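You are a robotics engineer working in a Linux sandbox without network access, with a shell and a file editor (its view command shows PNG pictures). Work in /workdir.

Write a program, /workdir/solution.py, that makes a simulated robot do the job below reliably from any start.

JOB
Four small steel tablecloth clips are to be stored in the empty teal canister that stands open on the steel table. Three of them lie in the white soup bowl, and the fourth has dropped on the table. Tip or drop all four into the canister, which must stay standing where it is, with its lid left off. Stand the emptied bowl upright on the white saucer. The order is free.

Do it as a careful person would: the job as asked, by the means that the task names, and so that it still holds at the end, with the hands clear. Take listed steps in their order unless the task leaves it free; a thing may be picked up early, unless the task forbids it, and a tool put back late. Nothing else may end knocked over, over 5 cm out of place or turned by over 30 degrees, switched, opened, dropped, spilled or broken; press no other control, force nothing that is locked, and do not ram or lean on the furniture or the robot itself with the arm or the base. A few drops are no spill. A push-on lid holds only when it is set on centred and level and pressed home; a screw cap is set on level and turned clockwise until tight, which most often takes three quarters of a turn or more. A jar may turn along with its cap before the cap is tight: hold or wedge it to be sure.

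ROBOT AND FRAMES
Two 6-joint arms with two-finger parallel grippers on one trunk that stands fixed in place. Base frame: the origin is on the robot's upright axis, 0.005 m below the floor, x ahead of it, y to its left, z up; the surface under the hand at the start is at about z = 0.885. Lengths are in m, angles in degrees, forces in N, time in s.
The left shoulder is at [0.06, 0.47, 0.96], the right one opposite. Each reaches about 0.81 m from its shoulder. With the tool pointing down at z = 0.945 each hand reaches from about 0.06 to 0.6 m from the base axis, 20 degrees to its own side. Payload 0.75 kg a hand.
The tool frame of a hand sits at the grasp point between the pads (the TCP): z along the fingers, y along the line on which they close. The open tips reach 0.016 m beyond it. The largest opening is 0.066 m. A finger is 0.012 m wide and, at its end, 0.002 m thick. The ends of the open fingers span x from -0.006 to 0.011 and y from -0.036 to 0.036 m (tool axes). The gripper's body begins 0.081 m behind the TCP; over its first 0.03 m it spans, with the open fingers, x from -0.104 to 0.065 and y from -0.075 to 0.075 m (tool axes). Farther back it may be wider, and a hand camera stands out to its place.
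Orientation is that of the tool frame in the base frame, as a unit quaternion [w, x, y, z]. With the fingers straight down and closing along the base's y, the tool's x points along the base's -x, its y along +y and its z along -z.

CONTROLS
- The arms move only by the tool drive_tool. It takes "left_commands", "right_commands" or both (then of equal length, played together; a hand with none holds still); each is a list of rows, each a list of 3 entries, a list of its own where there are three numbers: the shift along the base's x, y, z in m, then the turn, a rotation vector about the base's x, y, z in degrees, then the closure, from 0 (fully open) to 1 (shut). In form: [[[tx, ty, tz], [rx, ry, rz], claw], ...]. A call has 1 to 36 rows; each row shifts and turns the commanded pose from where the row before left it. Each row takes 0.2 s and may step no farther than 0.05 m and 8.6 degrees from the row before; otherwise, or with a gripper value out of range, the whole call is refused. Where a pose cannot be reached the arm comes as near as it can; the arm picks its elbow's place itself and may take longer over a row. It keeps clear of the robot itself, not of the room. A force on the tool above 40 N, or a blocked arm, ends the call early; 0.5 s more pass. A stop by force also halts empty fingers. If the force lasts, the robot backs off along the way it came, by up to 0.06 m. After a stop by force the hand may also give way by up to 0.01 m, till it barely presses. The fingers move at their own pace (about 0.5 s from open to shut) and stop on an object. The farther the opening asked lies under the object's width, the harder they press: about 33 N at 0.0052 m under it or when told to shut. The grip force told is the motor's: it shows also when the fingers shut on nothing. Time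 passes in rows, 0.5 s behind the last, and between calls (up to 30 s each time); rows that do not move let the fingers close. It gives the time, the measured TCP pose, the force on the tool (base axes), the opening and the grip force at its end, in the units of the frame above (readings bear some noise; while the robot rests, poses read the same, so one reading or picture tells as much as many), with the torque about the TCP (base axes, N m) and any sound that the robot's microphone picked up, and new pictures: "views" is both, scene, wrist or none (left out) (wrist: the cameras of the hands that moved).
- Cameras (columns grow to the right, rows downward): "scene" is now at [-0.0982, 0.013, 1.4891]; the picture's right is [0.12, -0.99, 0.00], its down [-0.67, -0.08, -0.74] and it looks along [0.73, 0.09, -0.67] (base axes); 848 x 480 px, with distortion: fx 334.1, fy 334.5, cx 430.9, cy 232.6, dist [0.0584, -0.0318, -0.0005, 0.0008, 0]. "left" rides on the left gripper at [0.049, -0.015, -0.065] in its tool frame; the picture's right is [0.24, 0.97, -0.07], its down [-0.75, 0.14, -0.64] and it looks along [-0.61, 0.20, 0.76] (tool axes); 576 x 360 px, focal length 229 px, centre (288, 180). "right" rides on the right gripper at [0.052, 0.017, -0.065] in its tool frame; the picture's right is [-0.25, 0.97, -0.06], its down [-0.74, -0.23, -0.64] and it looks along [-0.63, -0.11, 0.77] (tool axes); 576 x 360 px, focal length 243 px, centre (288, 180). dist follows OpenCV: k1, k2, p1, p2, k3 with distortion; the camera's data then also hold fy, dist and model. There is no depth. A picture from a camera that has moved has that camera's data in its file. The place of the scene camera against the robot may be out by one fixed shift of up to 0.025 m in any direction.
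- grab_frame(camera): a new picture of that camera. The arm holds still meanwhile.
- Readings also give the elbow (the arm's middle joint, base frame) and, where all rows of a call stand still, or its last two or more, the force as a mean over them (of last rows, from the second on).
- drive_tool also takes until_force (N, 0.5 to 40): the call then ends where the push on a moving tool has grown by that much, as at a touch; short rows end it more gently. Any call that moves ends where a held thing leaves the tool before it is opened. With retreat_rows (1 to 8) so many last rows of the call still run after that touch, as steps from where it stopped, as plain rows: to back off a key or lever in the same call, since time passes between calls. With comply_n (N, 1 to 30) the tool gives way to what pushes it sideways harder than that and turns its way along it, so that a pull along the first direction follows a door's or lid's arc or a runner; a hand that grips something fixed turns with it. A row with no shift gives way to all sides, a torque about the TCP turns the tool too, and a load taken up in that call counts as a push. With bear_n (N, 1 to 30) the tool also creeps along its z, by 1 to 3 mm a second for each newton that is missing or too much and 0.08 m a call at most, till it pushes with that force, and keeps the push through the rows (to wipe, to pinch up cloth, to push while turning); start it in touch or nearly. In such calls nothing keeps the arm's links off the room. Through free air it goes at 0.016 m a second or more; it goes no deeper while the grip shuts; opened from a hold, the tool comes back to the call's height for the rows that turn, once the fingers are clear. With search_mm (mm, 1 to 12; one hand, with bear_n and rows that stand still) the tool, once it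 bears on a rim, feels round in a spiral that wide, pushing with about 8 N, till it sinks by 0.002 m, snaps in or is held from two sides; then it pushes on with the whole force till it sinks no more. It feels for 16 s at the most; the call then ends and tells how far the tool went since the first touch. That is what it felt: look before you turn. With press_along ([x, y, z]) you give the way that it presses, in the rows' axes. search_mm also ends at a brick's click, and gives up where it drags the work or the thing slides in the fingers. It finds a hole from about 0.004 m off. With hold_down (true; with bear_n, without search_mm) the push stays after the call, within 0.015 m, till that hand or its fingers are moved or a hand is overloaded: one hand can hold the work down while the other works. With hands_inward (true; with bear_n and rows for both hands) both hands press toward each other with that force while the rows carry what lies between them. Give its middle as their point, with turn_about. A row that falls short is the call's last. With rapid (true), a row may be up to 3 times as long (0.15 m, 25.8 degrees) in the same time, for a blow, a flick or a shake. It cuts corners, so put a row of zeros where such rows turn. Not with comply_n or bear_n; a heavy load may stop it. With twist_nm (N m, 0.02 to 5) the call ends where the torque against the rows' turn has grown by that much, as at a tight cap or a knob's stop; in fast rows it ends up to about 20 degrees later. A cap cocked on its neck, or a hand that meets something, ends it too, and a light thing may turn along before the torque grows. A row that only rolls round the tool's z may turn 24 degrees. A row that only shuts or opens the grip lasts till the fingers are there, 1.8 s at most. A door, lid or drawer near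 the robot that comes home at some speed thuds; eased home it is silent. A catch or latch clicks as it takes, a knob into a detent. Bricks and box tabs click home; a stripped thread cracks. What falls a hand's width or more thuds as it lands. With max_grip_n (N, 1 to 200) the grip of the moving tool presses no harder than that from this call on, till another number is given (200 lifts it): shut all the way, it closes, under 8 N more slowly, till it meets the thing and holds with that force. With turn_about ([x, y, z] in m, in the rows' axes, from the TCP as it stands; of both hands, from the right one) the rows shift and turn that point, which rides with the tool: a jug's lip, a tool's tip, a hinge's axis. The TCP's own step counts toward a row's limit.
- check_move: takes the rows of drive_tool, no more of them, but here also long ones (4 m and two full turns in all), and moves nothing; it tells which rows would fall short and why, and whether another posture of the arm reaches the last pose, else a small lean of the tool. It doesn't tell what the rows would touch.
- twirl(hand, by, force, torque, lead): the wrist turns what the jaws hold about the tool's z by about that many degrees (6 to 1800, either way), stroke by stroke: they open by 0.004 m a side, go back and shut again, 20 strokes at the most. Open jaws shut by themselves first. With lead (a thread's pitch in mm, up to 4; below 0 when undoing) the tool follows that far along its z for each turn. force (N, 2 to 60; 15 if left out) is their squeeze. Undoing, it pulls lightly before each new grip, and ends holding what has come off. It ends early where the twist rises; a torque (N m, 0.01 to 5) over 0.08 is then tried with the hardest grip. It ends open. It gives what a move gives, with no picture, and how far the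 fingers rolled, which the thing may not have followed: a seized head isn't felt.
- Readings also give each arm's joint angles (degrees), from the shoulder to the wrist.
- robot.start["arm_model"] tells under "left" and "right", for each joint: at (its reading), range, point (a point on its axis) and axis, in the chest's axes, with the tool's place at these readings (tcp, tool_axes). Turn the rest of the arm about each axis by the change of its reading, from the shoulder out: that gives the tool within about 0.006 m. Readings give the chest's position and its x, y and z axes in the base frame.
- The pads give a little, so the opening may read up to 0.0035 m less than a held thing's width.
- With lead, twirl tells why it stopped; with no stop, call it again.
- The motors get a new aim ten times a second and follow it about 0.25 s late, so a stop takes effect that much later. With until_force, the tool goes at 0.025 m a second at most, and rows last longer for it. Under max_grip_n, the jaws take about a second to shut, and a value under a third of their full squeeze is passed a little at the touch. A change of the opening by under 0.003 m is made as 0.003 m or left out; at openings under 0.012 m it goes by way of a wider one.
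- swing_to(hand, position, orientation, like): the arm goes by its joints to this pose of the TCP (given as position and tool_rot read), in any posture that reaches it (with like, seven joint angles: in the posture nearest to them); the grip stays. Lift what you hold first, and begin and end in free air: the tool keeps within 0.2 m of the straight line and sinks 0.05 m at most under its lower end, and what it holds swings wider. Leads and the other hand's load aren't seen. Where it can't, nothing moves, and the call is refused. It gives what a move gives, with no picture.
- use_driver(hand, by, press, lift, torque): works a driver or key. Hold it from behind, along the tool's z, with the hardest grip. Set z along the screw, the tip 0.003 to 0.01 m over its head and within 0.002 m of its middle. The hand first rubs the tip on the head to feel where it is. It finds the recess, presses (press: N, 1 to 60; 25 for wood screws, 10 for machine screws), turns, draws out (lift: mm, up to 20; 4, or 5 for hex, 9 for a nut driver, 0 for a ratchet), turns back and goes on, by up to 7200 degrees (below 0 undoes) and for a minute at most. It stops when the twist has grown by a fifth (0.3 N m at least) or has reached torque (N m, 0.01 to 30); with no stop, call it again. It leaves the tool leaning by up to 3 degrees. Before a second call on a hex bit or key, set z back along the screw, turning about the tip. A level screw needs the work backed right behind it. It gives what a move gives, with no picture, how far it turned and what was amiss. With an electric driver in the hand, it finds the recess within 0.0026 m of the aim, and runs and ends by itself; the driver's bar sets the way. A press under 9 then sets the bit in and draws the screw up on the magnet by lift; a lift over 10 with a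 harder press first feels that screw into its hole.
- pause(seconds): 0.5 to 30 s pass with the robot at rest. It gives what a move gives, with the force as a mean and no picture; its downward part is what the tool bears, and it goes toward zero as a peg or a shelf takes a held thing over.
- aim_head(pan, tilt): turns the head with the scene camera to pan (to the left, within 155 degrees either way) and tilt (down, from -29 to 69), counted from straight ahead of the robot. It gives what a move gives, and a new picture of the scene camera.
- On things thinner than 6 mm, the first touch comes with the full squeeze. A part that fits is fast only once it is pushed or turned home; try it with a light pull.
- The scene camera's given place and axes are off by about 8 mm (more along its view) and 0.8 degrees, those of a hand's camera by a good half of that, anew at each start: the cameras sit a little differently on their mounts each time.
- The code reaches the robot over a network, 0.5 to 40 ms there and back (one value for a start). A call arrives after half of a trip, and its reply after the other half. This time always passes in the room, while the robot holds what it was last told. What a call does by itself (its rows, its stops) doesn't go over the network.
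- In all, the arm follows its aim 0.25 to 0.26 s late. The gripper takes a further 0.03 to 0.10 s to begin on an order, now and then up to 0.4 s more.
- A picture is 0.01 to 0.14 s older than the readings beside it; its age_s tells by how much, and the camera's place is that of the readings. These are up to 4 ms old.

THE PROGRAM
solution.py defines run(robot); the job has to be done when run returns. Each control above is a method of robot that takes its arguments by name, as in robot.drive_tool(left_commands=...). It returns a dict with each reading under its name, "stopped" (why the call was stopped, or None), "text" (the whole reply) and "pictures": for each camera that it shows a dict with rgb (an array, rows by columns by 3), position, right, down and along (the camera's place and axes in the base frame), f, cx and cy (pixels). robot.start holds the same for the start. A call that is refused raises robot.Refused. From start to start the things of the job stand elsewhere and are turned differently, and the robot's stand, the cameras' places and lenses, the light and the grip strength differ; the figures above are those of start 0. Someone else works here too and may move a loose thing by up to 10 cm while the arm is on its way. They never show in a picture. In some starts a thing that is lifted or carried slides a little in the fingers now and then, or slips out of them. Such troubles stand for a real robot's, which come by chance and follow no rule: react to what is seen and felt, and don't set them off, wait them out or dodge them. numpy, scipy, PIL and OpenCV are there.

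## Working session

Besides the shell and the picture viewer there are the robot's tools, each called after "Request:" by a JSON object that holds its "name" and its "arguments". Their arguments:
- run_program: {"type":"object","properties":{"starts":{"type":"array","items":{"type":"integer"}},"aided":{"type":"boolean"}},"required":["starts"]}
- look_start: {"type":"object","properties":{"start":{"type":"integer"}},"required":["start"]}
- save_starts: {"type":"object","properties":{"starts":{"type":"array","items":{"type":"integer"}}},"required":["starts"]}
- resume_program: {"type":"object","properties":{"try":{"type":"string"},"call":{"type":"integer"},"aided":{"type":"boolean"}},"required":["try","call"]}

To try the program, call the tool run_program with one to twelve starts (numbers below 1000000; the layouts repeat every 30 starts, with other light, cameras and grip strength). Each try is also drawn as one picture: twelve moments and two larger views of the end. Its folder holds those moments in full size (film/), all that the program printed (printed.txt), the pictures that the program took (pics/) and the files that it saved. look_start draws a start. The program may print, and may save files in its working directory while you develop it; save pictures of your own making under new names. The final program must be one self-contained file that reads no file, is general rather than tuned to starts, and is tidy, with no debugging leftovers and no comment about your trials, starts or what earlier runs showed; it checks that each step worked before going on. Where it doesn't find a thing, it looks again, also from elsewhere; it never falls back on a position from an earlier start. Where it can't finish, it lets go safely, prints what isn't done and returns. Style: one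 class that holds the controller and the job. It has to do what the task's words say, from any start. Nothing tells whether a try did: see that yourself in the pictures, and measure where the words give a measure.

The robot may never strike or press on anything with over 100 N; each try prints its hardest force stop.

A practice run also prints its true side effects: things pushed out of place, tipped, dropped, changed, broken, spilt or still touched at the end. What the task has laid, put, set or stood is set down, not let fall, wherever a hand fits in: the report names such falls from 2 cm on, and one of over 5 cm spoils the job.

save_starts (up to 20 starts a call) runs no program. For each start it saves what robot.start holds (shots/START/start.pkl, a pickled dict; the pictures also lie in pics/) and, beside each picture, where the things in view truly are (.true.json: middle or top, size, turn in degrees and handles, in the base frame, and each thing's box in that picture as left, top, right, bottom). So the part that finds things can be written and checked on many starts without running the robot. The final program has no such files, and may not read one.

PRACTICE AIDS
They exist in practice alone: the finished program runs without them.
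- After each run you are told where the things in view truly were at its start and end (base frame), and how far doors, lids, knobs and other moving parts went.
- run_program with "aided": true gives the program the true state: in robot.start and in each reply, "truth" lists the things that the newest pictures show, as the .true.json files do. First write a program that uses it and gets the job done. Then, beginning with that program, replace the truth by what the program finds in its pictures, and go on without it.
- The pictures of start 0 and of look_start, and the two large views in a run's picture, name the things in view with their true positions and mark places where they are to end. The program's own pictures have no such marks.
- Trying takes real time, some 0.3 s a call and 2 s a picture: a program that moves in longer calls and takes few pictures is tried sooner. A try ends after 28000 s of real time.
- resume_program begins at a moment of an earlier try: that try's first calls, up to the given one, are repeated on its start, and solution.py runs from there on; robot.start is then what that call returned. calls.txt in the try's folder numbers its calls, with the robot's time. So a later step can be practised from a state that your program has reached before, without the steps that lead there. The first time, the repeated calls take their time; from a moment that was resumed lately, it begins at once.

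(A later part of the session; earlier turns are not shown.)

```bash
cd /workdir && cat src/c_vision.py src/d_clips.py
```

```text
    # ---------------------------------------------------------------- pictures

    def view(self, name, reading):
        """A picture with its features and the arms' readings at that moment."""
        picture = reading["pictures"][name]
        red, green, blue = cv2.split(cv2.GaussianBlur(np.float32(picture["rgb"]) / 255, (0, 0), 0.6))
        features = {"dark": -np.sqrt(red), "teal": green + blue - 2 * red,
                    "white": np.minimum(np.minimum(red, green), blue)}
        return SimpleNamespace(name=name, picture=picture, features=features,
                               joints={hand: self.read_joints(hand, self.reading) for hand in SHOULDER},
                               gaps={hand: self.gap(hand) for hand in SHOULDER})

    def look(self, *names):
        return [self.view(name, self.robot.grab_frame(camera=name)) for name in names]

    def camera(self, view, errors=None):
        """Where the camera of a view truly was."""
        error = (errors or self.errors)[view.name]
        position = np.asarray(view.picture["position"], float)
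        axes = np.column_stack([view.picture[key] for key in ("right", "down", "along")])
        if view.name == "scene":
            position, axes = position + error[:3], twist(error[3:]) @ axes
        else:
            joints = view.joints[view.name]
            (read_tcp, tcp), (read_axes, tool) = forward(view.name, [joints, joints + error[:6]])
            position = tcp + tool @ ((position - read_tcp) @ read_axes + error[6:9])
            axes = tool @ twist(error[9:]) @ read_axes.T @ axes
        return SimpleNamespace(position=position, axes=axes, lens=view.picture)

    @staticmethod
    def blot(mask, camera, points):
        """Mark the convex outline of these points in a mask."""
        pixels = np.clip(project(camera, points), -9000, 9000)
        cv2.fillConvexPoly(mask, cv2.convexHull(np.rint(pixels).astype(np.int32)), 1)

    def finger_mask(self, hand, gap):
        """What its own fingers hide from a hand's camera."""
        mount = self.mounts[hand]
        mask = np.zeros(mount.lens["rgb"].shape[:2], np.uint8)
        slack = 0.003 if hand in self.hands else 0.006
        wedge = np.vstack([grid([-slack, 0.008 + slack], [-slack, 0.002 + slack], [0.015 + slack]),
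                           grid([-0.015 - slack, 0.028 + slack], [-slack, 0.024 + slack], [-0.035, -0.06])])
        for side in (1, -1):
            self.blot(mask, mount, (wedge + [0, gap / 2, 0]) * [1, side, 1] - self.errors[hand][6:9])
        return mask

    def pose(self, name, view):
        """Foot and axes of a round thing at the moment of a view."""
        if self.holds(name):
            hand = self.held.hand
            tcp, axes = forward(hand, view.joints[hand] + self.errors[hand][:6])
            return tcp + axes @ self.held.foot, axes @ self.held.axes
        return self.places[name], np.eye(3)

    def hidden(self, view, things):
        """Mask of the arms and of these round things."""
        camera = self.camera(view)
        if view.name == "scene":
            mask = np.zeros(view.picture["rgb"].shape[:2], np.uint8)
        else:
            mask = self.finger_mask(view.name, view.gaps[view.name])
        ball = np.vstack([ring(1, 0, 8), ring(0.7, 0.7, 8), ring(0.7, -0.7, 8), UP, -UP])
        for hand in set(SHOULDER) - {view.name}:
            middles, radii = self.balls(hand, view.joints[hand] + self.errors[hand][:6], view.gaps[hand])
            for middle, radius in zip(middles, radii):
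                if (middle - camera.position) @ camera.axes[:, 2] > 2 * radius:
                    self.blot(mask, camera, middle + (radius + 0.003) * ball)
        for name in things:
            foot, axes = self.pose(name, view)
            skin = np.vstack([ring(radius + 0.003, height) for radius, height in PROFILE[name]])
            if (foot - camera.position) @ camera.axes[:, 2] > 0:
                self.blot(mask, camera, foot + skin @ axes.T)
        return mask > 0

    def uncovered(self, view, name):
        """The features that show a round thing, NaN where something else may be in the way."""
        carried = self.holds("bowl")
        others = {"canister": ["bowl"] if carried else [], "bowl": [] if carried else ["canister"],
                  "saucer": ["canister", "bowl"]}[name]
        mask = self.hidden(view, [other for other in others if other in self.places])
        return {arc[2]: np.where(mask, np.float32("nan"), view.features[arc[2]]) for arc in OUTLINE[name]}

    # ---------------------------------------------------------------- round things

    @staticmethod
    def outline(name, camera, feet, axes, count):
        """For many poses, arc by arc: own points, their pixels, outward normals and weights."""
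        eye = apply(np.swapaxes(axes, -1, -2), camera.position - feet)
        share = (np.arange(count) + 0.5) * 2 / count - 1
        for radius, height, feature, sign, part in OUTLINE[name]:
            toward = heading(eye)[:, None]
            flare = np.tan(np.radians(BOWL_FLARE)) * (eye[:, 2] - height) if name == "bowl" else 0
            half = np.degrees(np.arccos(np.clip((radius + flare) / span(eye), 0, 1)))[:, None]
            if part == "near":
                angle, weight, rise = toward + half * share, half / 90, 1
            elif part == "far":
                angle, weight, rise = toward + 180 + (180 - half) * share, 2 - half / 90, 1
            else:
                angle, weight, rise = toward + half * np.sign(share), half / 90, np.abs(share)
            cos, sin = np.cos(np.radians(angle)), np.sin(np.radians(angle))
            out = np.stack([cos, sin, 0 * cos], -1)
            along = UP if part == "sides" else np.stack([-sin, cos, 0 * cos], -1)
            own = radius * out + np.multiply.outer(height * rise, UP)
            pixels, ahead, outside = (project(camera, feet[:, None] + points @ np.swapaxes(axes, -1, -2))
                                      for points in (own, own + 1e-4 * along, own + 1e-4 * out))
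            normal = (ahead - pixels)[..., ::-1] * [1, -1]
            normal /= np.linalg.norm(normal, axis=-1, keepdims=True) + 1e-12
            normal *= np.sign(np.sum(normal * (outside - pixels), -1, keepdims=True))
            yield feature, sign, own, pixels, normal, np.broadcast_to(weight, angle.shape)

    def contrast(self, name, camera, features, feet, axes, blur):
        """For many poses, how well the outline stands out, give or take blur metres."""
        depth = np.maximum((feet - camera.position) @ camera.axes[:, 2], 0.05)
        step = np.maximum(1.5, blur * camera.lens["f"] / depth)[:, None, None]
        total = 0
        for feature, sign, _, pixels, normal, weight in self.outline(name, camera, feet, axes, 12):
            image = features[feature]
            rise = sign * (sample(image, pixels - step * normal) - sample(image, pixels + step * normal))
            total = total + np.mean(weight * np.nan_to_num(np.clip(rise / 0.18, -0.2, 1) - 0.3), 1)
        return total / len(OUTLINE[name])

    def edges(self, name, camera, features, foot, axes, reach):
        """Edges within reach pixels of an outline, as rows (own point, pixel, normal, weight),
        and how many points of the outline are in view."""
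        rows, in_view = [], 0
        steps = np.arange(-reach - 1.5, reach + 1.6, 0.5)
        for feature, sign, *arrays in self.outline(name, camera, foot[None], axes[None], 26):
            own, pixels, normal, weight = (array[0] for array in arrays)
            profile = sign * sample(features[feature], pixels[:, None] + steps[:, None] * normal[:, None])
            seen = np.isfinite(profile[:, np.abs(steps) < 2]).all(1) & (weight > 0.25)
            drop, offsets = np.nan_to_num(profile[:, :-4] - profile[:, 4:]), steps[2:-2]
            best = (drop * (1 - 0.3 * (offsets / reach) ** 2))[:, 1:-1].argmax(1) + 1
            before, peak, after = (drop[np.arange(len(best)), best + k] for k in (-1, 0, 1))
            fine = np.clip(0.25 * (before - after) / np.minimum(before - 2 * peak + after, -1e-6), -0.5, 0.5)
            found = pixels + normal * (offsets[best] + fine)[:, None]
            rows.append(np.c_[own, found, normal, np.minimum(1, peak / 0.12)][seen & (peak > 0.035)])
            in_view += seen.sum()
        return np.vstack(rows), in_view

    @staticmethod
    def misfit(camera, edges, foot, axes):
        """Weighted pixels between found edges and the outline at a pose."""
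        pixels = project(camera, foot + edges[:, :3] @ axes.T)
        return np.sum((pixels - edges[:, 3:5]) * edges[:, 5:7], 1) * edges[:, 7]

    def refine(self, name, looks, pose_of, values, spread, blur):
        """Fit the values of pose_of to the edges. Gives the pose, the outline points in view
        and the share of them that the pictures bear out."""
        for reach in (2 * blur, blur, 0.003):
            foot, axes = pose_of(values)
            found = []
            for camera, features in looks:
                per_mm = camera.lens["f"] / max((foot - camera.position) @ camera.axes[:, 2], 0.05) / 1000
                edges, in_view = self.edges(name, camera, features, foot, axes, max(2, 1000 * reach * per_mm))
                found.append((camera, edges, in_view, max(1, 1.5 * per_mm)))

            def misfits(values):
                pose = pose_of(values)
                return np.concatenate([self.misfit(camera, edges, *pose) / scale for camera, edges, _, scale in found])

            values = solve(misfits, values, spread)
        weights = np.concatenate([edges[:, 7] for _, edges, _, _ in found])
        agreeing = np.sum(np.abs(misfits(values)) < weights)
        in_view = sum(count for _, _, count, _ in found)
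        foot, axes = pose_of(values)
        return SimpleNamespace(foot=foot, axes=axes, in_view=in_view, agreeing=agreeing,
                               support=agreeing / max(in_view, 22))

    def fit(self, name, views, pose_of, trials, spread, blur):
        """Refine the most promising of the trial values for pose_of till one fits well."""
        looks = [(self.camera(view), self.uncovered(view, name)) for view in views]
        score = sum(self.contrast(name, *look, *pose_of(trials), blur) for look in looks)
        score -= 0.01 * np.sum((trials / spread) ** 2, 1)
        feet, fits = pose_of(trials)[0], []
        while len(fits) < 12 and score.max() > -np.inf and not (fits and fits[-1].support > 0.9):
            best = score.argmax()
            fits.append(self.refine(name, looks, pose_of, trials[best], spread, blur))
            score[np.linalg.norm(feet - feet[best], axis=1) < 5 * blur] = -np.inf
        return max(fits, key=lambda found: found.support)

    def find(self, name, views, about, within, loose=False):
        """Search for a round thing that stands near a point. A loose fit also lets it lean
        and rise, for a camera that is not yet calibrated."""
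        spread = np.array([1, 1, 0.02, 3, 3] if loose else [1, 1, 0.004 if name == "bowl" else 0.0003, 0.2, 0.2])
        steps = np.arange(-within, within + 1e-6, 0.006)

        def pose_of(values):
            return about + values[..., :3], turn(0, values[..., 3]) @ turn(1, values[..., 4])

        return self.fit(name, views, pose_of, grid(steps, steps, [0], [0], [0]), spread, 0.007 if loose else 0.004)

    # ---------------------------------------------------------------- calibration

    def find_things(self, view):
        """Find the round things anywhere before the robot in a view of the head's camera."""
        self.places = {}
        about, within = np.array([0.55, 0.0, self.table]), 0.51
        for name in PROFILE:
            found = self.find(name, [view], about, within, loose=True)
            if found.support < 0.85:
                continue
            eye = self.camera(view).position
            rim = found.foot + HEIGHT[name] * found.axes[:, 2]
            rim += (rim - eye) * (self.table + HEIGHT[name] - rim[2]) / (rim - eye)[2]
            self.places[name] = rim - HEIGHT[name] * UP

    def adjust(self, sightings):
        """Fit the errors of joints and cameras, the places and the table to all edges at once."""
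        arm = [1.0, 1.0, 1.2, 3, 3, 3, 0.006, 0.004, 0.007, 0.35, 0.35, 0.35]
        spread = np.r_[arm, arm, [0.018] * 3, [0.6] * 3, 0.015, [1.0, 1.0] * len(self.places)]

        def unpack(values):
            errors = {"left": values[:12], "right": values[12:24], "scene": values[24:30]}
            feet = [np.append(place, NOMINAL_TABLE + values[30]) for place in values[31:].reshape(-1, 2)]
            return errors, dict(zip(self.places, feet))

        def misfits(values):
            errors, places = unpack(values)
            parts = []
            for view, seen in sightings:
                camera = self.camera(view, errors)
                parts += [self.misfit(camera, edges, places[name], np.eye(3)) for name, edges in seen.items()]
            return np.concatenate(parts)

        values = np.concatenate([self.errors[key] for key in ("left", "right", "scene")]
                                + [[self.table - NOMINAL_TABLE]] + [foot[:2] for foot in self.places.values()])
        values = solve(misfits, values, spread / 1.5)
        self.errors, self.places = unpack(values)
        self.table = NOMINAL_TABLE + values[30]

    def calibrate(self, views):
        """Work from the canister, which is hard to mistake, to all outlines. Tells for each
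        camera what share of the outlines in its views then agrees."""
        sightings = [(view, {}) for view in views]
        for names, within in ((["canister"], 0.09), (list(self.places)[1:], 0.036)):
            for view, seen in sightings:
                for name in self.places if view.name == "scene" else names:
                    found = self.find(name, [view], self.places[name], within, loose=True)
                    if found.support > 0.55 and found.in_view > 30:
                        seen[name], _ = self.edges(name, self.camera(view), self.uncovered(view, name),
                                                   found.foot, found.axes, 2)
            self.adjust(sightings)
        for reach in (4, 2):
            counts = {view.name: np.zeros(2) for view in views}
            for view, seen in sightings:
                camera = self.camera(view)
                for name, foot in self.places.items():
                    edges, in_view = self.edges(name, camera, self.uncovered(view, name), foot, np.eye(3), reach)
                    seen[name] = edges
                    close = np.abs(self.misfit(camera, edges, foot, np.eye(3))) < 1.2 * edges[:, 7]
                    counts[view.name] += close.sum(), in_view
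            self.adjust(sightings)
        return {name: agreeing / max(in_view, 100) for name, (agreeing, in_view) in counts.items()}

    # ---------------------------------------------------------------- clips in pictures

    def table_map(self, view):
        """A view laid out on the table. Each cell holds the doubled direction of its edge, as a
        complex number shorter than 1, how well it is seen, and its tint. Soft shadows and
        edges between colours count for little."""
        camera = self.camera(view)
        rays = MAP_CELLS + (self.table + CLIP_WIDTH / 2) * UP - camera.position
        rgb = cv2.GaussianBlur(np.float32(view.picture["rgb"]) / 255, (0, 0), 0.6)
        rgb[self.hidden(view, self.places)] = np.nan
        rgb = cv2.GaussianBlur(sample(rgb, project(camera, rays + camera.position)), (3, 3), 0.6)
        red, green, blue = cv2.split(np.log(rgb + 0.08))
        coarseness = np.hypot(1, np.linalg.norm(rays, axis=-1) / camera.lens["f"] / MAP_STEP)
        slopes = np.array([(cv2.Scharr(layer, -1, 0, 1) + 1j * cv2.Scharr(layer, -1, 1, 0)) * coarseness / 32
                           for layer in ((red + green + blue) / 3, 3 * (red - green), 1.5 * (green - blue))])
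        seen = np.isfinite(slopes[0]) & (span(rays) < -2 * rays[..., 2])
        slopes = np.where(seen, slopes, 0)
        shade, tint = np.abs(slopes[0]), np.linalg.norm(slopes[1:], axis=0)
        sharp = np.maximum(0, shade - 0.7 * cv2.GaussianBlur(shade, (0, 0), 0.005 / MAP_STEP))
        noise = max(0.012, 2 * np.percentile(np.append(shade[seen], 0), 30))
        edges = np.exp(2j * np.angle(slopes[0])) * sharp ** 2 / (sharp ** 2 + noise ** 2 + 0.4 * tint ** 2)
        return SimpleNamespace(eye=camera.position, edges=np.complex64(edges), tint=red - green,
                               worth=np.float32(seen / coarseness ** 2))

    def from_front_edge(self, points):
        """How far points lie behind the last long straight edge before the canister."""
        ys = np.linspace(-0.4, 0.4, 200)
        lines = grid(np.arange(0.15, self.places["canister"][0], MAP_STEP), np.arange(-0.2, 0.2, 0.004))
        cells = np.stack(np.broadcast_arrays(ys, lines[:, :1] + lines[:, 1:] * ys), -1) - MAP_CELLS[0, 0, 1::-1]
        strength = np.nan_to_num(sample(self.overview.edges.real.copy(), cells / MAP_STEP)).mean(1)
        offset, slope = lines[np.argmax((strength > 0.45) * (lines[:, 0] + 0.02 * strength))] * (strength.max() > 0.45)
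        return points[..., 0] - offset - slope * points[..., 1]

    def free_places(self, radius):
        """Places with bare table all round, those that both arms reach best first."""
        chart, cells = self.overview, MAP_CELLS[::8, ::8] + self.table * UP
        inside = self.from_front_edge(MAP_CELLS)
        bare = (chart.worth > 0) & (inside > 0)
        steel = np.median(chart.tint[bare & (span(MAP_CELLS - self.places["canister"]) < 0.18)])
        bare &= (np.abs(chart.tint - steel) < 0.15) & (cv2.GaussianBlur(np.abs(chart.edges), (0, 0), 5) < 0.15)
        free = cv2.distanceTransform(np.uint8(bare), cv2.DIST_L2, 5)[::8, ::8] * MAP_STEP > radius
        for name in ("canister", "saucer"):
            free &= span(cells - self.places[name]) > radius + 0.1
        return sorted(cells[free], key=lambda place: max(span(place - point) for point in SHOULDER.values()))

    @staticmethod
    def busy_spots(maps):
        """Places where edges of several directions lie by themselves, the likeliest first."""
        total, worth = 0, 0.05
        for chart in maps:
            amount = np.abs(chart.edges)
            layers = cv2.resize(np.dstack([chart.edges.real, chart.edges.imag, amount, chart.worth]), None,
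                                fx=0.25, fy=0.25, interpolation=cv2.INTER_AREA)
            near, around = (cv2.GaussianBlur(layers, (0, 0), blur / MAP_STEP / 4) for blur in (0.014, 0.04))
            total = total + near[..., 3] * (near[..., 2] - 0.6 * span(near) - around[..., 2])
            worth = worth + near[..., 3]
        busy = total / worth
        peaks = (busy == cv2.dilate(busy, np.ones((7, 7)))) & (busy > 0.015)
        return MAP_CELLS[2::4, 2::4][peaks][np.argsort(-busy[peaks])]

    def match_clip(self, maps, feet, faces, yaws, sizes):
        """The pose of a clip whose edges show best and end where they should. Faces 0 and 1
        lie flat; the others stand on a strip."""
        lying = np.concatenate([turn(0, [0, 180]), turn(0, 90) @ turn(2, 270 - CLIP_OUTWARD)])
        face, yaw, size = grid(faces, yaws, sizes).T
        axes = turn(2, yaw) @ lying[face.astype(int)]
        rise = np.outer(size * np.where(face < 2, CLIP_WIDTH / 2, CLIP_INRADIUS), UP)
        strips = np.diff(CLIP_CORNERS, axis=0)
        share, side = grid([-0.45, -0.25, 0.12, 0.31, 0.5, 0.69, 0.88, 1.25, 1.45], [-0.5, 0.5]).T
        on_strip = np.abs(share - 0.5) < 0.5
        own = CLIP_CORNERS[:3, None] + share[:, None] * strips[:, None] + np.outer(side * CLIP_WIDTH, UP)
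        points = np.einsum("h,hij,skj->hski", size, axes, own) + rise[:, None, None] - CLIP_WIDTH / 2 * UP
        total, worth = np.zeros((len(feet), len(axes), 3)), 0.06
        for chart in maps:
            ray = feet.mean(0) + CLIP_WIDTH / 2 * UP - chart.eye
            flatten = np.vstack([np.eye(2), -ray[:2] / ray[2]])
            cells = (feet - MAP_CELLS[0, 0])[:, None, :2] + (points @ flatten).reshape(-1, 2)
            cells = np.float32(cells[..., ::-1] / MAP_STEP)
            seen = cv2.remap(chart.worth, cells, None, cv2.INTER_NEAREST).reshape(total.shape + (-1,))
            if not seen.any():
                continue
            edges = cv2.remap(chart.edges[..., None].view(np.float32), cells, None, cv2.INTER_LINEAR)
            along = np.einsum("hij,sj->hsi", axes, strips) @ flatten @ [1, 1j]
            across = np.complex64(-along.conj() ** 2 / (np.abs(along) ** 2 + 1e-4))
            agreement = seen * (edges.view(np.complex64).reshape(seen.shape) * across[..., None]).real
            total += agreement[..., on_strip].mean(-1) - np.maximum(agreement[..., ~on_strip], 0).mean(-1)
            worth = worth + seen[..., on_strip].mean(-1)
        score = 0.6 * (total / worth).mean(-1) + 0.4 * (total / worth).min(-1) - 0.05 * (face > 1)
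        at, best = np.unravel_index(score.argmax(), score.shape)
        return SimpleNamespace(foot=feet[at], middle=feet[at] + rise[best], axes=axes[best], face=face[best],
                               yaw=yaw[best], size=size[best], score=score[at, best])

    def fit_clip(self, maps, about):
        """The clip that best fits the pictures near a place."""
        steps, fine = np.arange(-0.018, 0.019, 0.003), np.arange(-0.003, 0.0031, 0.001)
        feet = grid(steps + about[0], steps + about[1], [self.table])
        clips = []
        for faces in ([0], [1], [2, 3, 4]):
            clip = self.match_clip(maps, feet, faces, np.arange(0, 360, 12), [1])
            clips.append(self.match_clip(maps, clip.foot + grid(fine, fine, [0]), [clip.face],
                                         clip.yaw + np.arange(-9, 10, 3), [0.92, 1, 1.08]))
        return max(clips, key=lambda clip: clip.score)
```

```bash
cd /workdir && cat src/e_looking.py src/z_dev.py rep.py; ls runs | tail -30
```

```text
    # ---------------------------------------------------------------- looking about

    def viewpoints(self, hand, target, near, far, room=0.05):
        """Postures in which a hand's camera has a point in view, and the camera's places."""
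        mount = self.mounts[hand]
        yaw, lean, roll, right, down, distance = self.rng.uniform(
            [-180, 0, -180, -0.5, -0.45, near], [180, 80, 180, 0.5, -0.1, far], (8000, 6)).T
        axes = turn(2, yaw) @ turn(1, 180 - lean) @ turn(2, roll)
        rays = np.c_[right, down, np.ones(len(yaw))] @ mount.axes.T
        eyes = target - apply(axes, rays) * (distance / np.linalg.norm(rays, axis=1))[:, None]
        joints = inverse(hand, eyes - axes @ mount.position, axes)
        keep = np.flatnonzero((freedom(joints) > 3) & (joints[:, 2] > 40) & (np.abs(joints[:, 3]) < 110))[:700]
        keep = keep[self.clearance(hand, joints[keep], OPEN) > room]
        return joints[keep], eyes[keep]

    def in_sight(self, hand, joints, points):
        """Which points a hand's camera would see from each posture."""
        mount, (tcp, axes) = self.mounts[hand], forward(hand, joints)
        eyes = (tcp + axes @ mount.position)[:, None]
        pixels = project(SimpleNamespace(position=eyes, axes=axes @ mount.axes, lens=mount.lens), points)
        seen = sample(np.float32(self.finger_mask(hand, self.gap(hand))), pixels) == 0
        canister = self.places["canister"]
        for height in canister[2] + np.linspace(0.02, HEIGHT["canister"], 5):
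            share = (height - points[:, 2]) / (eyes - points)[..., 2]
            crossing = points + share[..., None] * (eyes - points)
            seen &= (share < 0.01) | (span(crossing - canister) > RADIUS["canister"])
        return seen

    def look_from(self, hand, joints):
        self.travel(hand, joints)
        return self.look(hand)[0]

    def rims(self):
        return np.vstack([foot + ring(RADIUS[name], HEIGHT[name], 8) for name, foot in self.places.items()])

    def survey(self, hand):
        """Views of the round things from postures that differ as much as possible."""
        target = self.places["canister"] + 0.08 * UP
        joints, eyes = self.viewpoints(hand, target, 0.22, 0.5, room=0.07)
        high = forward(hand, joints)[0][:, 2] > self.table + HEIGHT["canister"] + 0.07
        joints, eyes = joints[high], eyes[high]
        if len(joints) < 6:
            return []
        sight = self.in_sight(hand, joints, self.rims())
        worth = sight.mean(1) * sight[:, :8].mean(1) ** 2 / np.linalg.norm(eyes - target, axis=1) ** 0.5
        scaled = joints / [30, 30, 30, 45, 35, 70]
        chosen = [worth.argmax()]
        while len(chosen) < 6:
            chosen.append(np.argmax(worth * cdist(scaled, scaled[chosen]).min(1)))
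        views = [self.look_from(hand, posture) for posture in sorted(joints[chosen], key=lambda q: q[5])]
        self.travel(hand, REST)
        return views

    def get_bearings(self):
        """Find the round things and calibrate the arms and cameras on them."""
        self.hands = []
        self.park()
        for pan, tilt in ((0, 45), (25, 40), (-25, 40)):
            self.reading = self.robot.aim_head(pan=pan, tilt=tilt)
            self.reading = self.robot.pause(seconds=0.5)
            views = self.look("scene")
            self.find_things(views[0])
            if "canister" in self.places and len(self.places) > 1:
                break
        if "canister" not in self.places:
            raise RuntimeError("the canister is not to be seen")
        for hand in SHOULDER:
            views += self.survey(hand)
        agreement = self.calibrate(views)
        if self.follow(list(self.places), self.look("scene")) > 0.006 or agreement["scene"] < 0.7:
            raise RuntimeError("the pictures do not agree; something may have been moved")
        self.hands = [hand for hand in SHOULDER if agreement.get(hand, 0) > 0.65]
        for name in set(PROFILE) - set(self.places):
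            found = self.find(name, views[1::3], self.places["canister"], 0.45)
            if found.support < 0.7:
                self.hands = []
                raise RuntimeError(f"the {name} is not to be seen")
            self.places[name] = found.foot
        if not self.hands:
            raise RuntimeError("neither hand's camera agrees with the head's")

    def on_saucer(self):
        return len(self.places) == len(PROFILE) and span(self.places["bowl"] - self.places["saucer"]) < 0.018

    def note_place(self, name, foot):
        self.places[name] = np.append(foot[:2], self.table)
        if name == "bowl" and self.on_saucer():
            self.places[name][2] += SAUCER_WELL

    def follow(self, names, views, within=0.132):
        """Bring the places of these things up to date. Gives the farthest that one has moved."""
        moved = 0
        for name in names:
            place = self.places[name]
            found = there = self.find(name, views, place, 0.012)
            if there.agreeing < max(6, 0.75 * there.in_view):
                found = max(there, self.find(name, views, place, within), key=lambda fit: fit.support)
            if found.support > (0.6 if span(found.foot - place) < 0.02 else 0.75):
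                moved = max(moved, span(found.foot - place))
                self.note_place(name, found.foot)
            elif there.in_view > 30:
                raise RuntimeError(f"the {name} is no longer where it stood")
        return moved

    def take_stock(self):
        """With the arms out of the way, see where everything stands now."""
        self.park()
        views = self.look("scene")
        self.follow(list(PROFILE), views, within=0.3)
        self.overview = self.table_map(views[0])

    def watch(self, hand, paths):
        """Post the other hand where its camera overlooks the work, out of the way of these paths."""
        other = OTHER[hand]
        if other not in self.hands:
            return
        points = np.vstack([self.rims(), self.places["canister"] + ring(0.1, 0.22, 8)])
        joints, eyes = self.viewpoints(other, points.mean(0), 0.33, 0.65, room=0.09)
        working = self.balls(hand, np.vstack(paths), OPEN)[0][:, ::3].reshape(-1, 3)
        idle = self.balls(other, joints, OPEN)[0][:, ::3]
        apart = cdist(idle.reshape(-1, 3), working).min(1).reshape(idle.shape[:2]).min(1)
        keep = apart > 0.22
        if keep.any():
            rays = eyes[keep] - points.mean(0)
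            worth = (self.in_sight(other, joints[keep], points).mean(1) - 0.5 * np.linalg.norm(rays, axis=1)
                     + np.minimum(rays[:, 2], 0.33))
            self.travel(other, joints[keep][worth.argmax()])

    def overlook(self, hand):
        """Views of the work from the head and the hand that is not at work."""
        return self.look("scene", *({OTHER[hand]} & set(self.hands)))

    def close_ups(self, target, radius, slant, count):
        """Views of a patch, each from another side and with about this slant from the vertical."""
        options = []
        for hand in self.hands:
            joints, eyes = self.viewpoints(hand, target, 0.15, 0.3, room=0.035)
            if len(joints):
                rays = eyes - target
                sight = self.in_sight(hand, joints, target + np.vstack([ring(radius, 0, 12), ring(radius / 2, 0, 8)]))
                cost = (np.abs(np.degrees(np.arctan2(span(rays), rays[:, 2])) - slant) / 40 - 4 * sight.mean(1)
                        + 4 * np.linalg.norm(rays, axis=1))
                options.append((hand, joints, rays / np.linalg.norm(rays, axis=1)[:, None], cost))
        if not options:
            raise RuntimeError("no hand can look at that place")
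        hand, joints, rays, cost = min(options, key=lambda option: option[3].min() - len(option[3]) / 3000)
        views = []
        for _ in range(count):
            best = np.argmin(cost + np.abs(joints - self.joints(hand)).max(1) / 300)
            views.append(self.look_from(hand, joints[best]))
            cost = cost + 2 * np.maximum(0, 0.6 - np.linalg.norm(rays - rays[best], axis=1))
        return views

    def inspect_bowl(self):
        """Look into the bowl. Gives the spots on its floor that clips cover, from its middle."""
        view, = self.close_ups(self.places["bowl"] + 0.04 * UP, 0.075, 0, 1)
        if self.follow(["bowl"], [view] + self.look("scene")) > 0.02:
            raise RuntimeError("the bowl has been moved")
        camera, foot = self.camera(view), self.places["bowl"]
        steps = np.arange(-0.07, 0.07, 0.001)
        cells = grid(steps, steps, [0.02]).reshape(len(steps), -1, 3)
        grey = np.float32(view.picture["rgb"]).mean(-1) / 255
        grey[self.hidden(view, ["canister"])] = np.nan
        shade = np.log(sample(grey, project(camera, foot + cells)) + 0.05)
        rays = camera.position - foot - cells
        at_rim = cells + rays * (HEIGHT["bowl"] - cells[..., 2:]) / rays[..., 2:]
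        inside = (span(at_rim) < RADIUS["bowl"] - 0.008) & (span(cells) < 0.062) & np.isfinite(shade)
        if inside[span(cells) < 0.045].mean() < 0.55:
            raise RuntimeError("too little of the bowl's inside is in view")
        shade = np.where(inside, shade, -9).astype(np.float32)
        darker = cv2.morphologyEx(shade, cv2.MORPH_BLACKHAT, cv2.getStructuringElement(cv2.MORPH_ELLIPSE, (13, 13)))
        return cells[inside & (darker > 0.3)]

    def search_table(self):
        """What looks like clips on the table, the clearest first, from views of all three cameras."""
        canister, eye = self.places["canister"], self.overview.eye
        points = grid(np.arange(0.2, 0.75, 0.04), canister[1] + np.arange(-0.44, 0.45, 0.04), [self.table])
        behind = span(points + (eye - points) * 0.1 / (eye[2] - self.table) - canister) < 0.1
        need = (1 + 3 * behind) / (1 + (span(points - canister) / 0.3) ** 4)
        maps = [self.overview]
        for hand in self.hands:
            joints, eyes = self.viewpoints(hand, canister + [0.05, 0, 0], 0.3, 0.55, room=0.07)
            if not len(joints):
                continue
            rays = eyes[:, None] - points
            sight = self.in_sight(hand, joints, points) * (span(rays) < 1.5 * rays[..., 2])
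            sight = sight / (1 + (np.linalg.norm(rays, axis=-1) / 0.45) ** 2)
            for _ in range(2):
                best = np.argmax(sight @ need * (1 - np.abs(joints - self.joints(hand)).max(1) / 600))
                maps.append(self.table_map(self.look_from(hand, joints[best])))
                need = need * (1 - sight[best]) ** 2
                sight[np.linalg.norm(eyes - eyes[best], axis=1) < 0.1] *= 0.3
            self.travel(hand, REST)
        spots = self.busy_spots(maps)
        nearest = np.min([span(spots - shoulder) for shoulder in SHOULDER.values()], 0)
        spots = spots[(span(spots - canister) < 0.55) & (nearest < REACH) & (self.from_front_edge(spots) > 0)]
        clips = sorted((self.fit_clip(maps, spot) for spot in spots[:12]), key=lambda clip: -clip.score)
        return [clip for clip in clips if clip.score > CLIP_HINT]



import pickle, time, traceback, copy
class Spy:
    def __init__(s, robot):
        s.r = robot; s.start = robot.start; s.Refused = robot.Refused; s.log = [dict(robot.start)]; s.job = None
        s.out = open('trace.txt', 'w')
    def say(s, *a):
        print('[%d]' % (len(s.log) - 1), *a, file=s.out, flush=True)
    def __getattr__(s, name):
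        def call(**k):
            o = getattr(s.r, name)(**k); j = s.job
            e = dict(o); e['call'] = name; e['args'] = k
            e['stack'] = [f.name for f in traceback.extract_stack() if hasattr(ClipJob, f.name)]
            e['state'] = copy.deepcopy({a: getattr(j, a) for a in ('errors', 'hands', 'table', 'places', 'held', 'opening', 'trend', 'leads', 'bowl_full', 'dropped', 'pours', 'handovers')})
            s.log.append(e)
            odd = [l for l in o['text'].split('\n') if l.startswith('heard') or 'reach' in l]
            if o.get('stopped') or odd: s.say('   !', o.get('stopped'), odd)
            return o
        return call
def brief(x):
    if isinstance(x, np.ndarray): return str(np.round(x, 3).tolist()) if x.size < 8 else 'arr%s' % (x.shape,)
    if isinstance(x, (float, np.floating)): return '%.4f' % x
    if isinstance(x, SimpleNamespace):
        return x.name if hasattr(x, 'picture') else '<' + ' '.join(k + '=' + brief(v) for k, v in vars(x).items() if k in ('hand', 'foot', 'support', 'in_view', 'score', 'face', 'yaw')) + '>'
    if isinstance(x, (list, tuple)): return '[' + ','.join(map(brief, x)) + ']'
    if isinstance(x, dict): return '{' + ','.join(k + ':' + brief(v) for k, v in x.items()) + '}'
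    return str(x)
def main(job, spy):
    job.run()
    job.close_ups(job.places['canister'] + HEIGHT['canister'] * UP, 0.06, 0, 1)
def run(robot):
    spy = Spy(robot); job = spy.job = ClipJob(spy)
    def wrap(name):
        f = getattr(job, name)
        def g(*a, **k):
            t = time.process_time()
            if name in loud: spy.say('>', name)
            try: r = f(*a, **k)
            except Exception as e:
                spy.say('  X', name, repr(e)); raise
            if name == 'drive':
                if len(a[1]): spy.say('    drive', spy.log[-1]['stack'][-3], a[0], 'err', np.round((job.tool(a[0])[0] - forward(a[0], a[1][-1])[0]) * 1000, 1), np.round(job.joints(a[0]) - a[1][-1], 1), 'h %.3f' % (job.tool(a[0])[0][2] - job.table), 'gap', job.gap(a[0]), 'F %.0f' % np.linalg.norm(job.reading[a[0] + '_ft_force']))
            elif name == 'fit':
                if job.hands: spy.say('   fit', a[0], brief(a[1]), brief(r))
            elif name == 'grip': spy.say('   grip', a, job.gap(a[0]), job.reading[a[0] + '_grasp_force'])
            elif name == 'fit_clip':
                if r.score > .15: spy.say('   clip', brief(r))
            elif name not in loud: spy.say('  ', name, brief(r), '%.1fs' % (time.process_time() - t))
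            return r
        setattr(job, name, g)
    loud = 'get_bearings take_bowl pour stand_bowl take_clip drop_clip let_go give_up hand_over confirm_clip'.split()
    for n in loud + 'drive fit grip calibrate follow check_hold inspect_bowl search_table fit_clip plan_bowl plan_pinch'.split(): wrap(n)
    try: main(job, spy)
    except Exception: spy.say(traceback.format_exc()); print(traceback.format_exc()[-700:])
    finally: pickle.dump(spy.log, open('log.pkl', 'wb'))
from rp import *
import re,os
def truths(log):
    for i,e in enumerate(log):
        if e.get('truth') and e.get('pictures'):
            yield i,[dict(x,centre=np.array(x['centre'])) for x in e['truth'] if 'size' in x]
def report(r):
    log=logof(r);tr=open(f'runs/{r}/trace.txt').read().split('\n');out=[]
    last={};seen=[]
    for i,t in truths(log):
        st=log[i].get('state',{});held=st.get('held')
        T={x['name'].split()[-1]:x for x in t}
        for n in PROFILE:
            if n in T:
                if n=='bowl' and held and held.name=='bowl': last.pop(n,0);continue
                if n in last and (span(T[n]['centre']-last[n][1])>.004 or T[n]['tilt']>3): out.append(f"MOVE {n} [{last[n][0]}-{i}] {np.round(T[n]['centre']-last[n][1],3)} tilt {T[n]['tilt']} {log[i]['stack'][3:5]}")
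                last[n]=(i,T[n]['centre'])
        for x in t:
            if 'clip' in x['name'] and all(span(x['centre']-(T[n]['centre'] if n in T else last.get(n,(0,np.zeros(3)))[1]))>.055 for n in('bowl','canister')) and x['centre'][2]<.93 and not any(span(x['centre']-p)<.006 for p in seen):
                if seen: out.append(f"CLIP at [{i}] {x['centre']} tilt {x['tilt']} {log[i].get('stack',[])[3:5]}")
                seen.append(x['centre'])
    F=[int(m.group(1)) for l in tr if (m:=re.search(r' F (\d+)$',l))]
    conf=[];
    for k,l in enumerate(tr):
        if '> confirm_clip' in l:
            m=[re.search(r'score=([\d.]+)',x).group(1)[1:4] for x in tr[k+1:k+4] if '  clip <' in x];conf.append(m[0] if m else '-')
    th=[log[int(l[1:l.index(']')])]['stack'] for l in tr if 'thud' in l];th=[s[3] if len(s)>3 else s[-1] for s in th]
    print(r,'t',int(log[-1].get('t',0)),'Fmax',max(F),'cal',re.findall(r'calibrate \{(.*?)\}','\n'.join(tr))[-1:],'conf',*conf,'| hold',*[int(float(x)*1000) for x in re.findall(r'check_hold ([\d.]+)','\n'.join(tr))],'| thuds',*th)
    for l in out: print('    ',l)
    prev=None
    for l in tr:
        if '  X ' in l and l[:l.index(']')]!=prev: print('    ',l[:170]);prev=l[:l.index(']')]
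if __name__=='__main__':
    for a in sys.argv[1:]:
        for r in sorted(glob.glob(f'runs/{a}*/log.pkl'),key=lambda s:int(re.search(r'start(\d+)',s).group(1))): report(r.split('/')[1])
003_start0
004_start11
004_start3
004_start8
005_start0
005_start5
006_start1
006_start10
006_start2
006_start22
006_start29
006_start4
007_start33
007_start36
007_start37
007_start38
007_start39
007_start41
007_start42
007_start43
007_start44
007_start45
007_start46
007_start47
008_start22
009_start47
010_start44
011_start44
```

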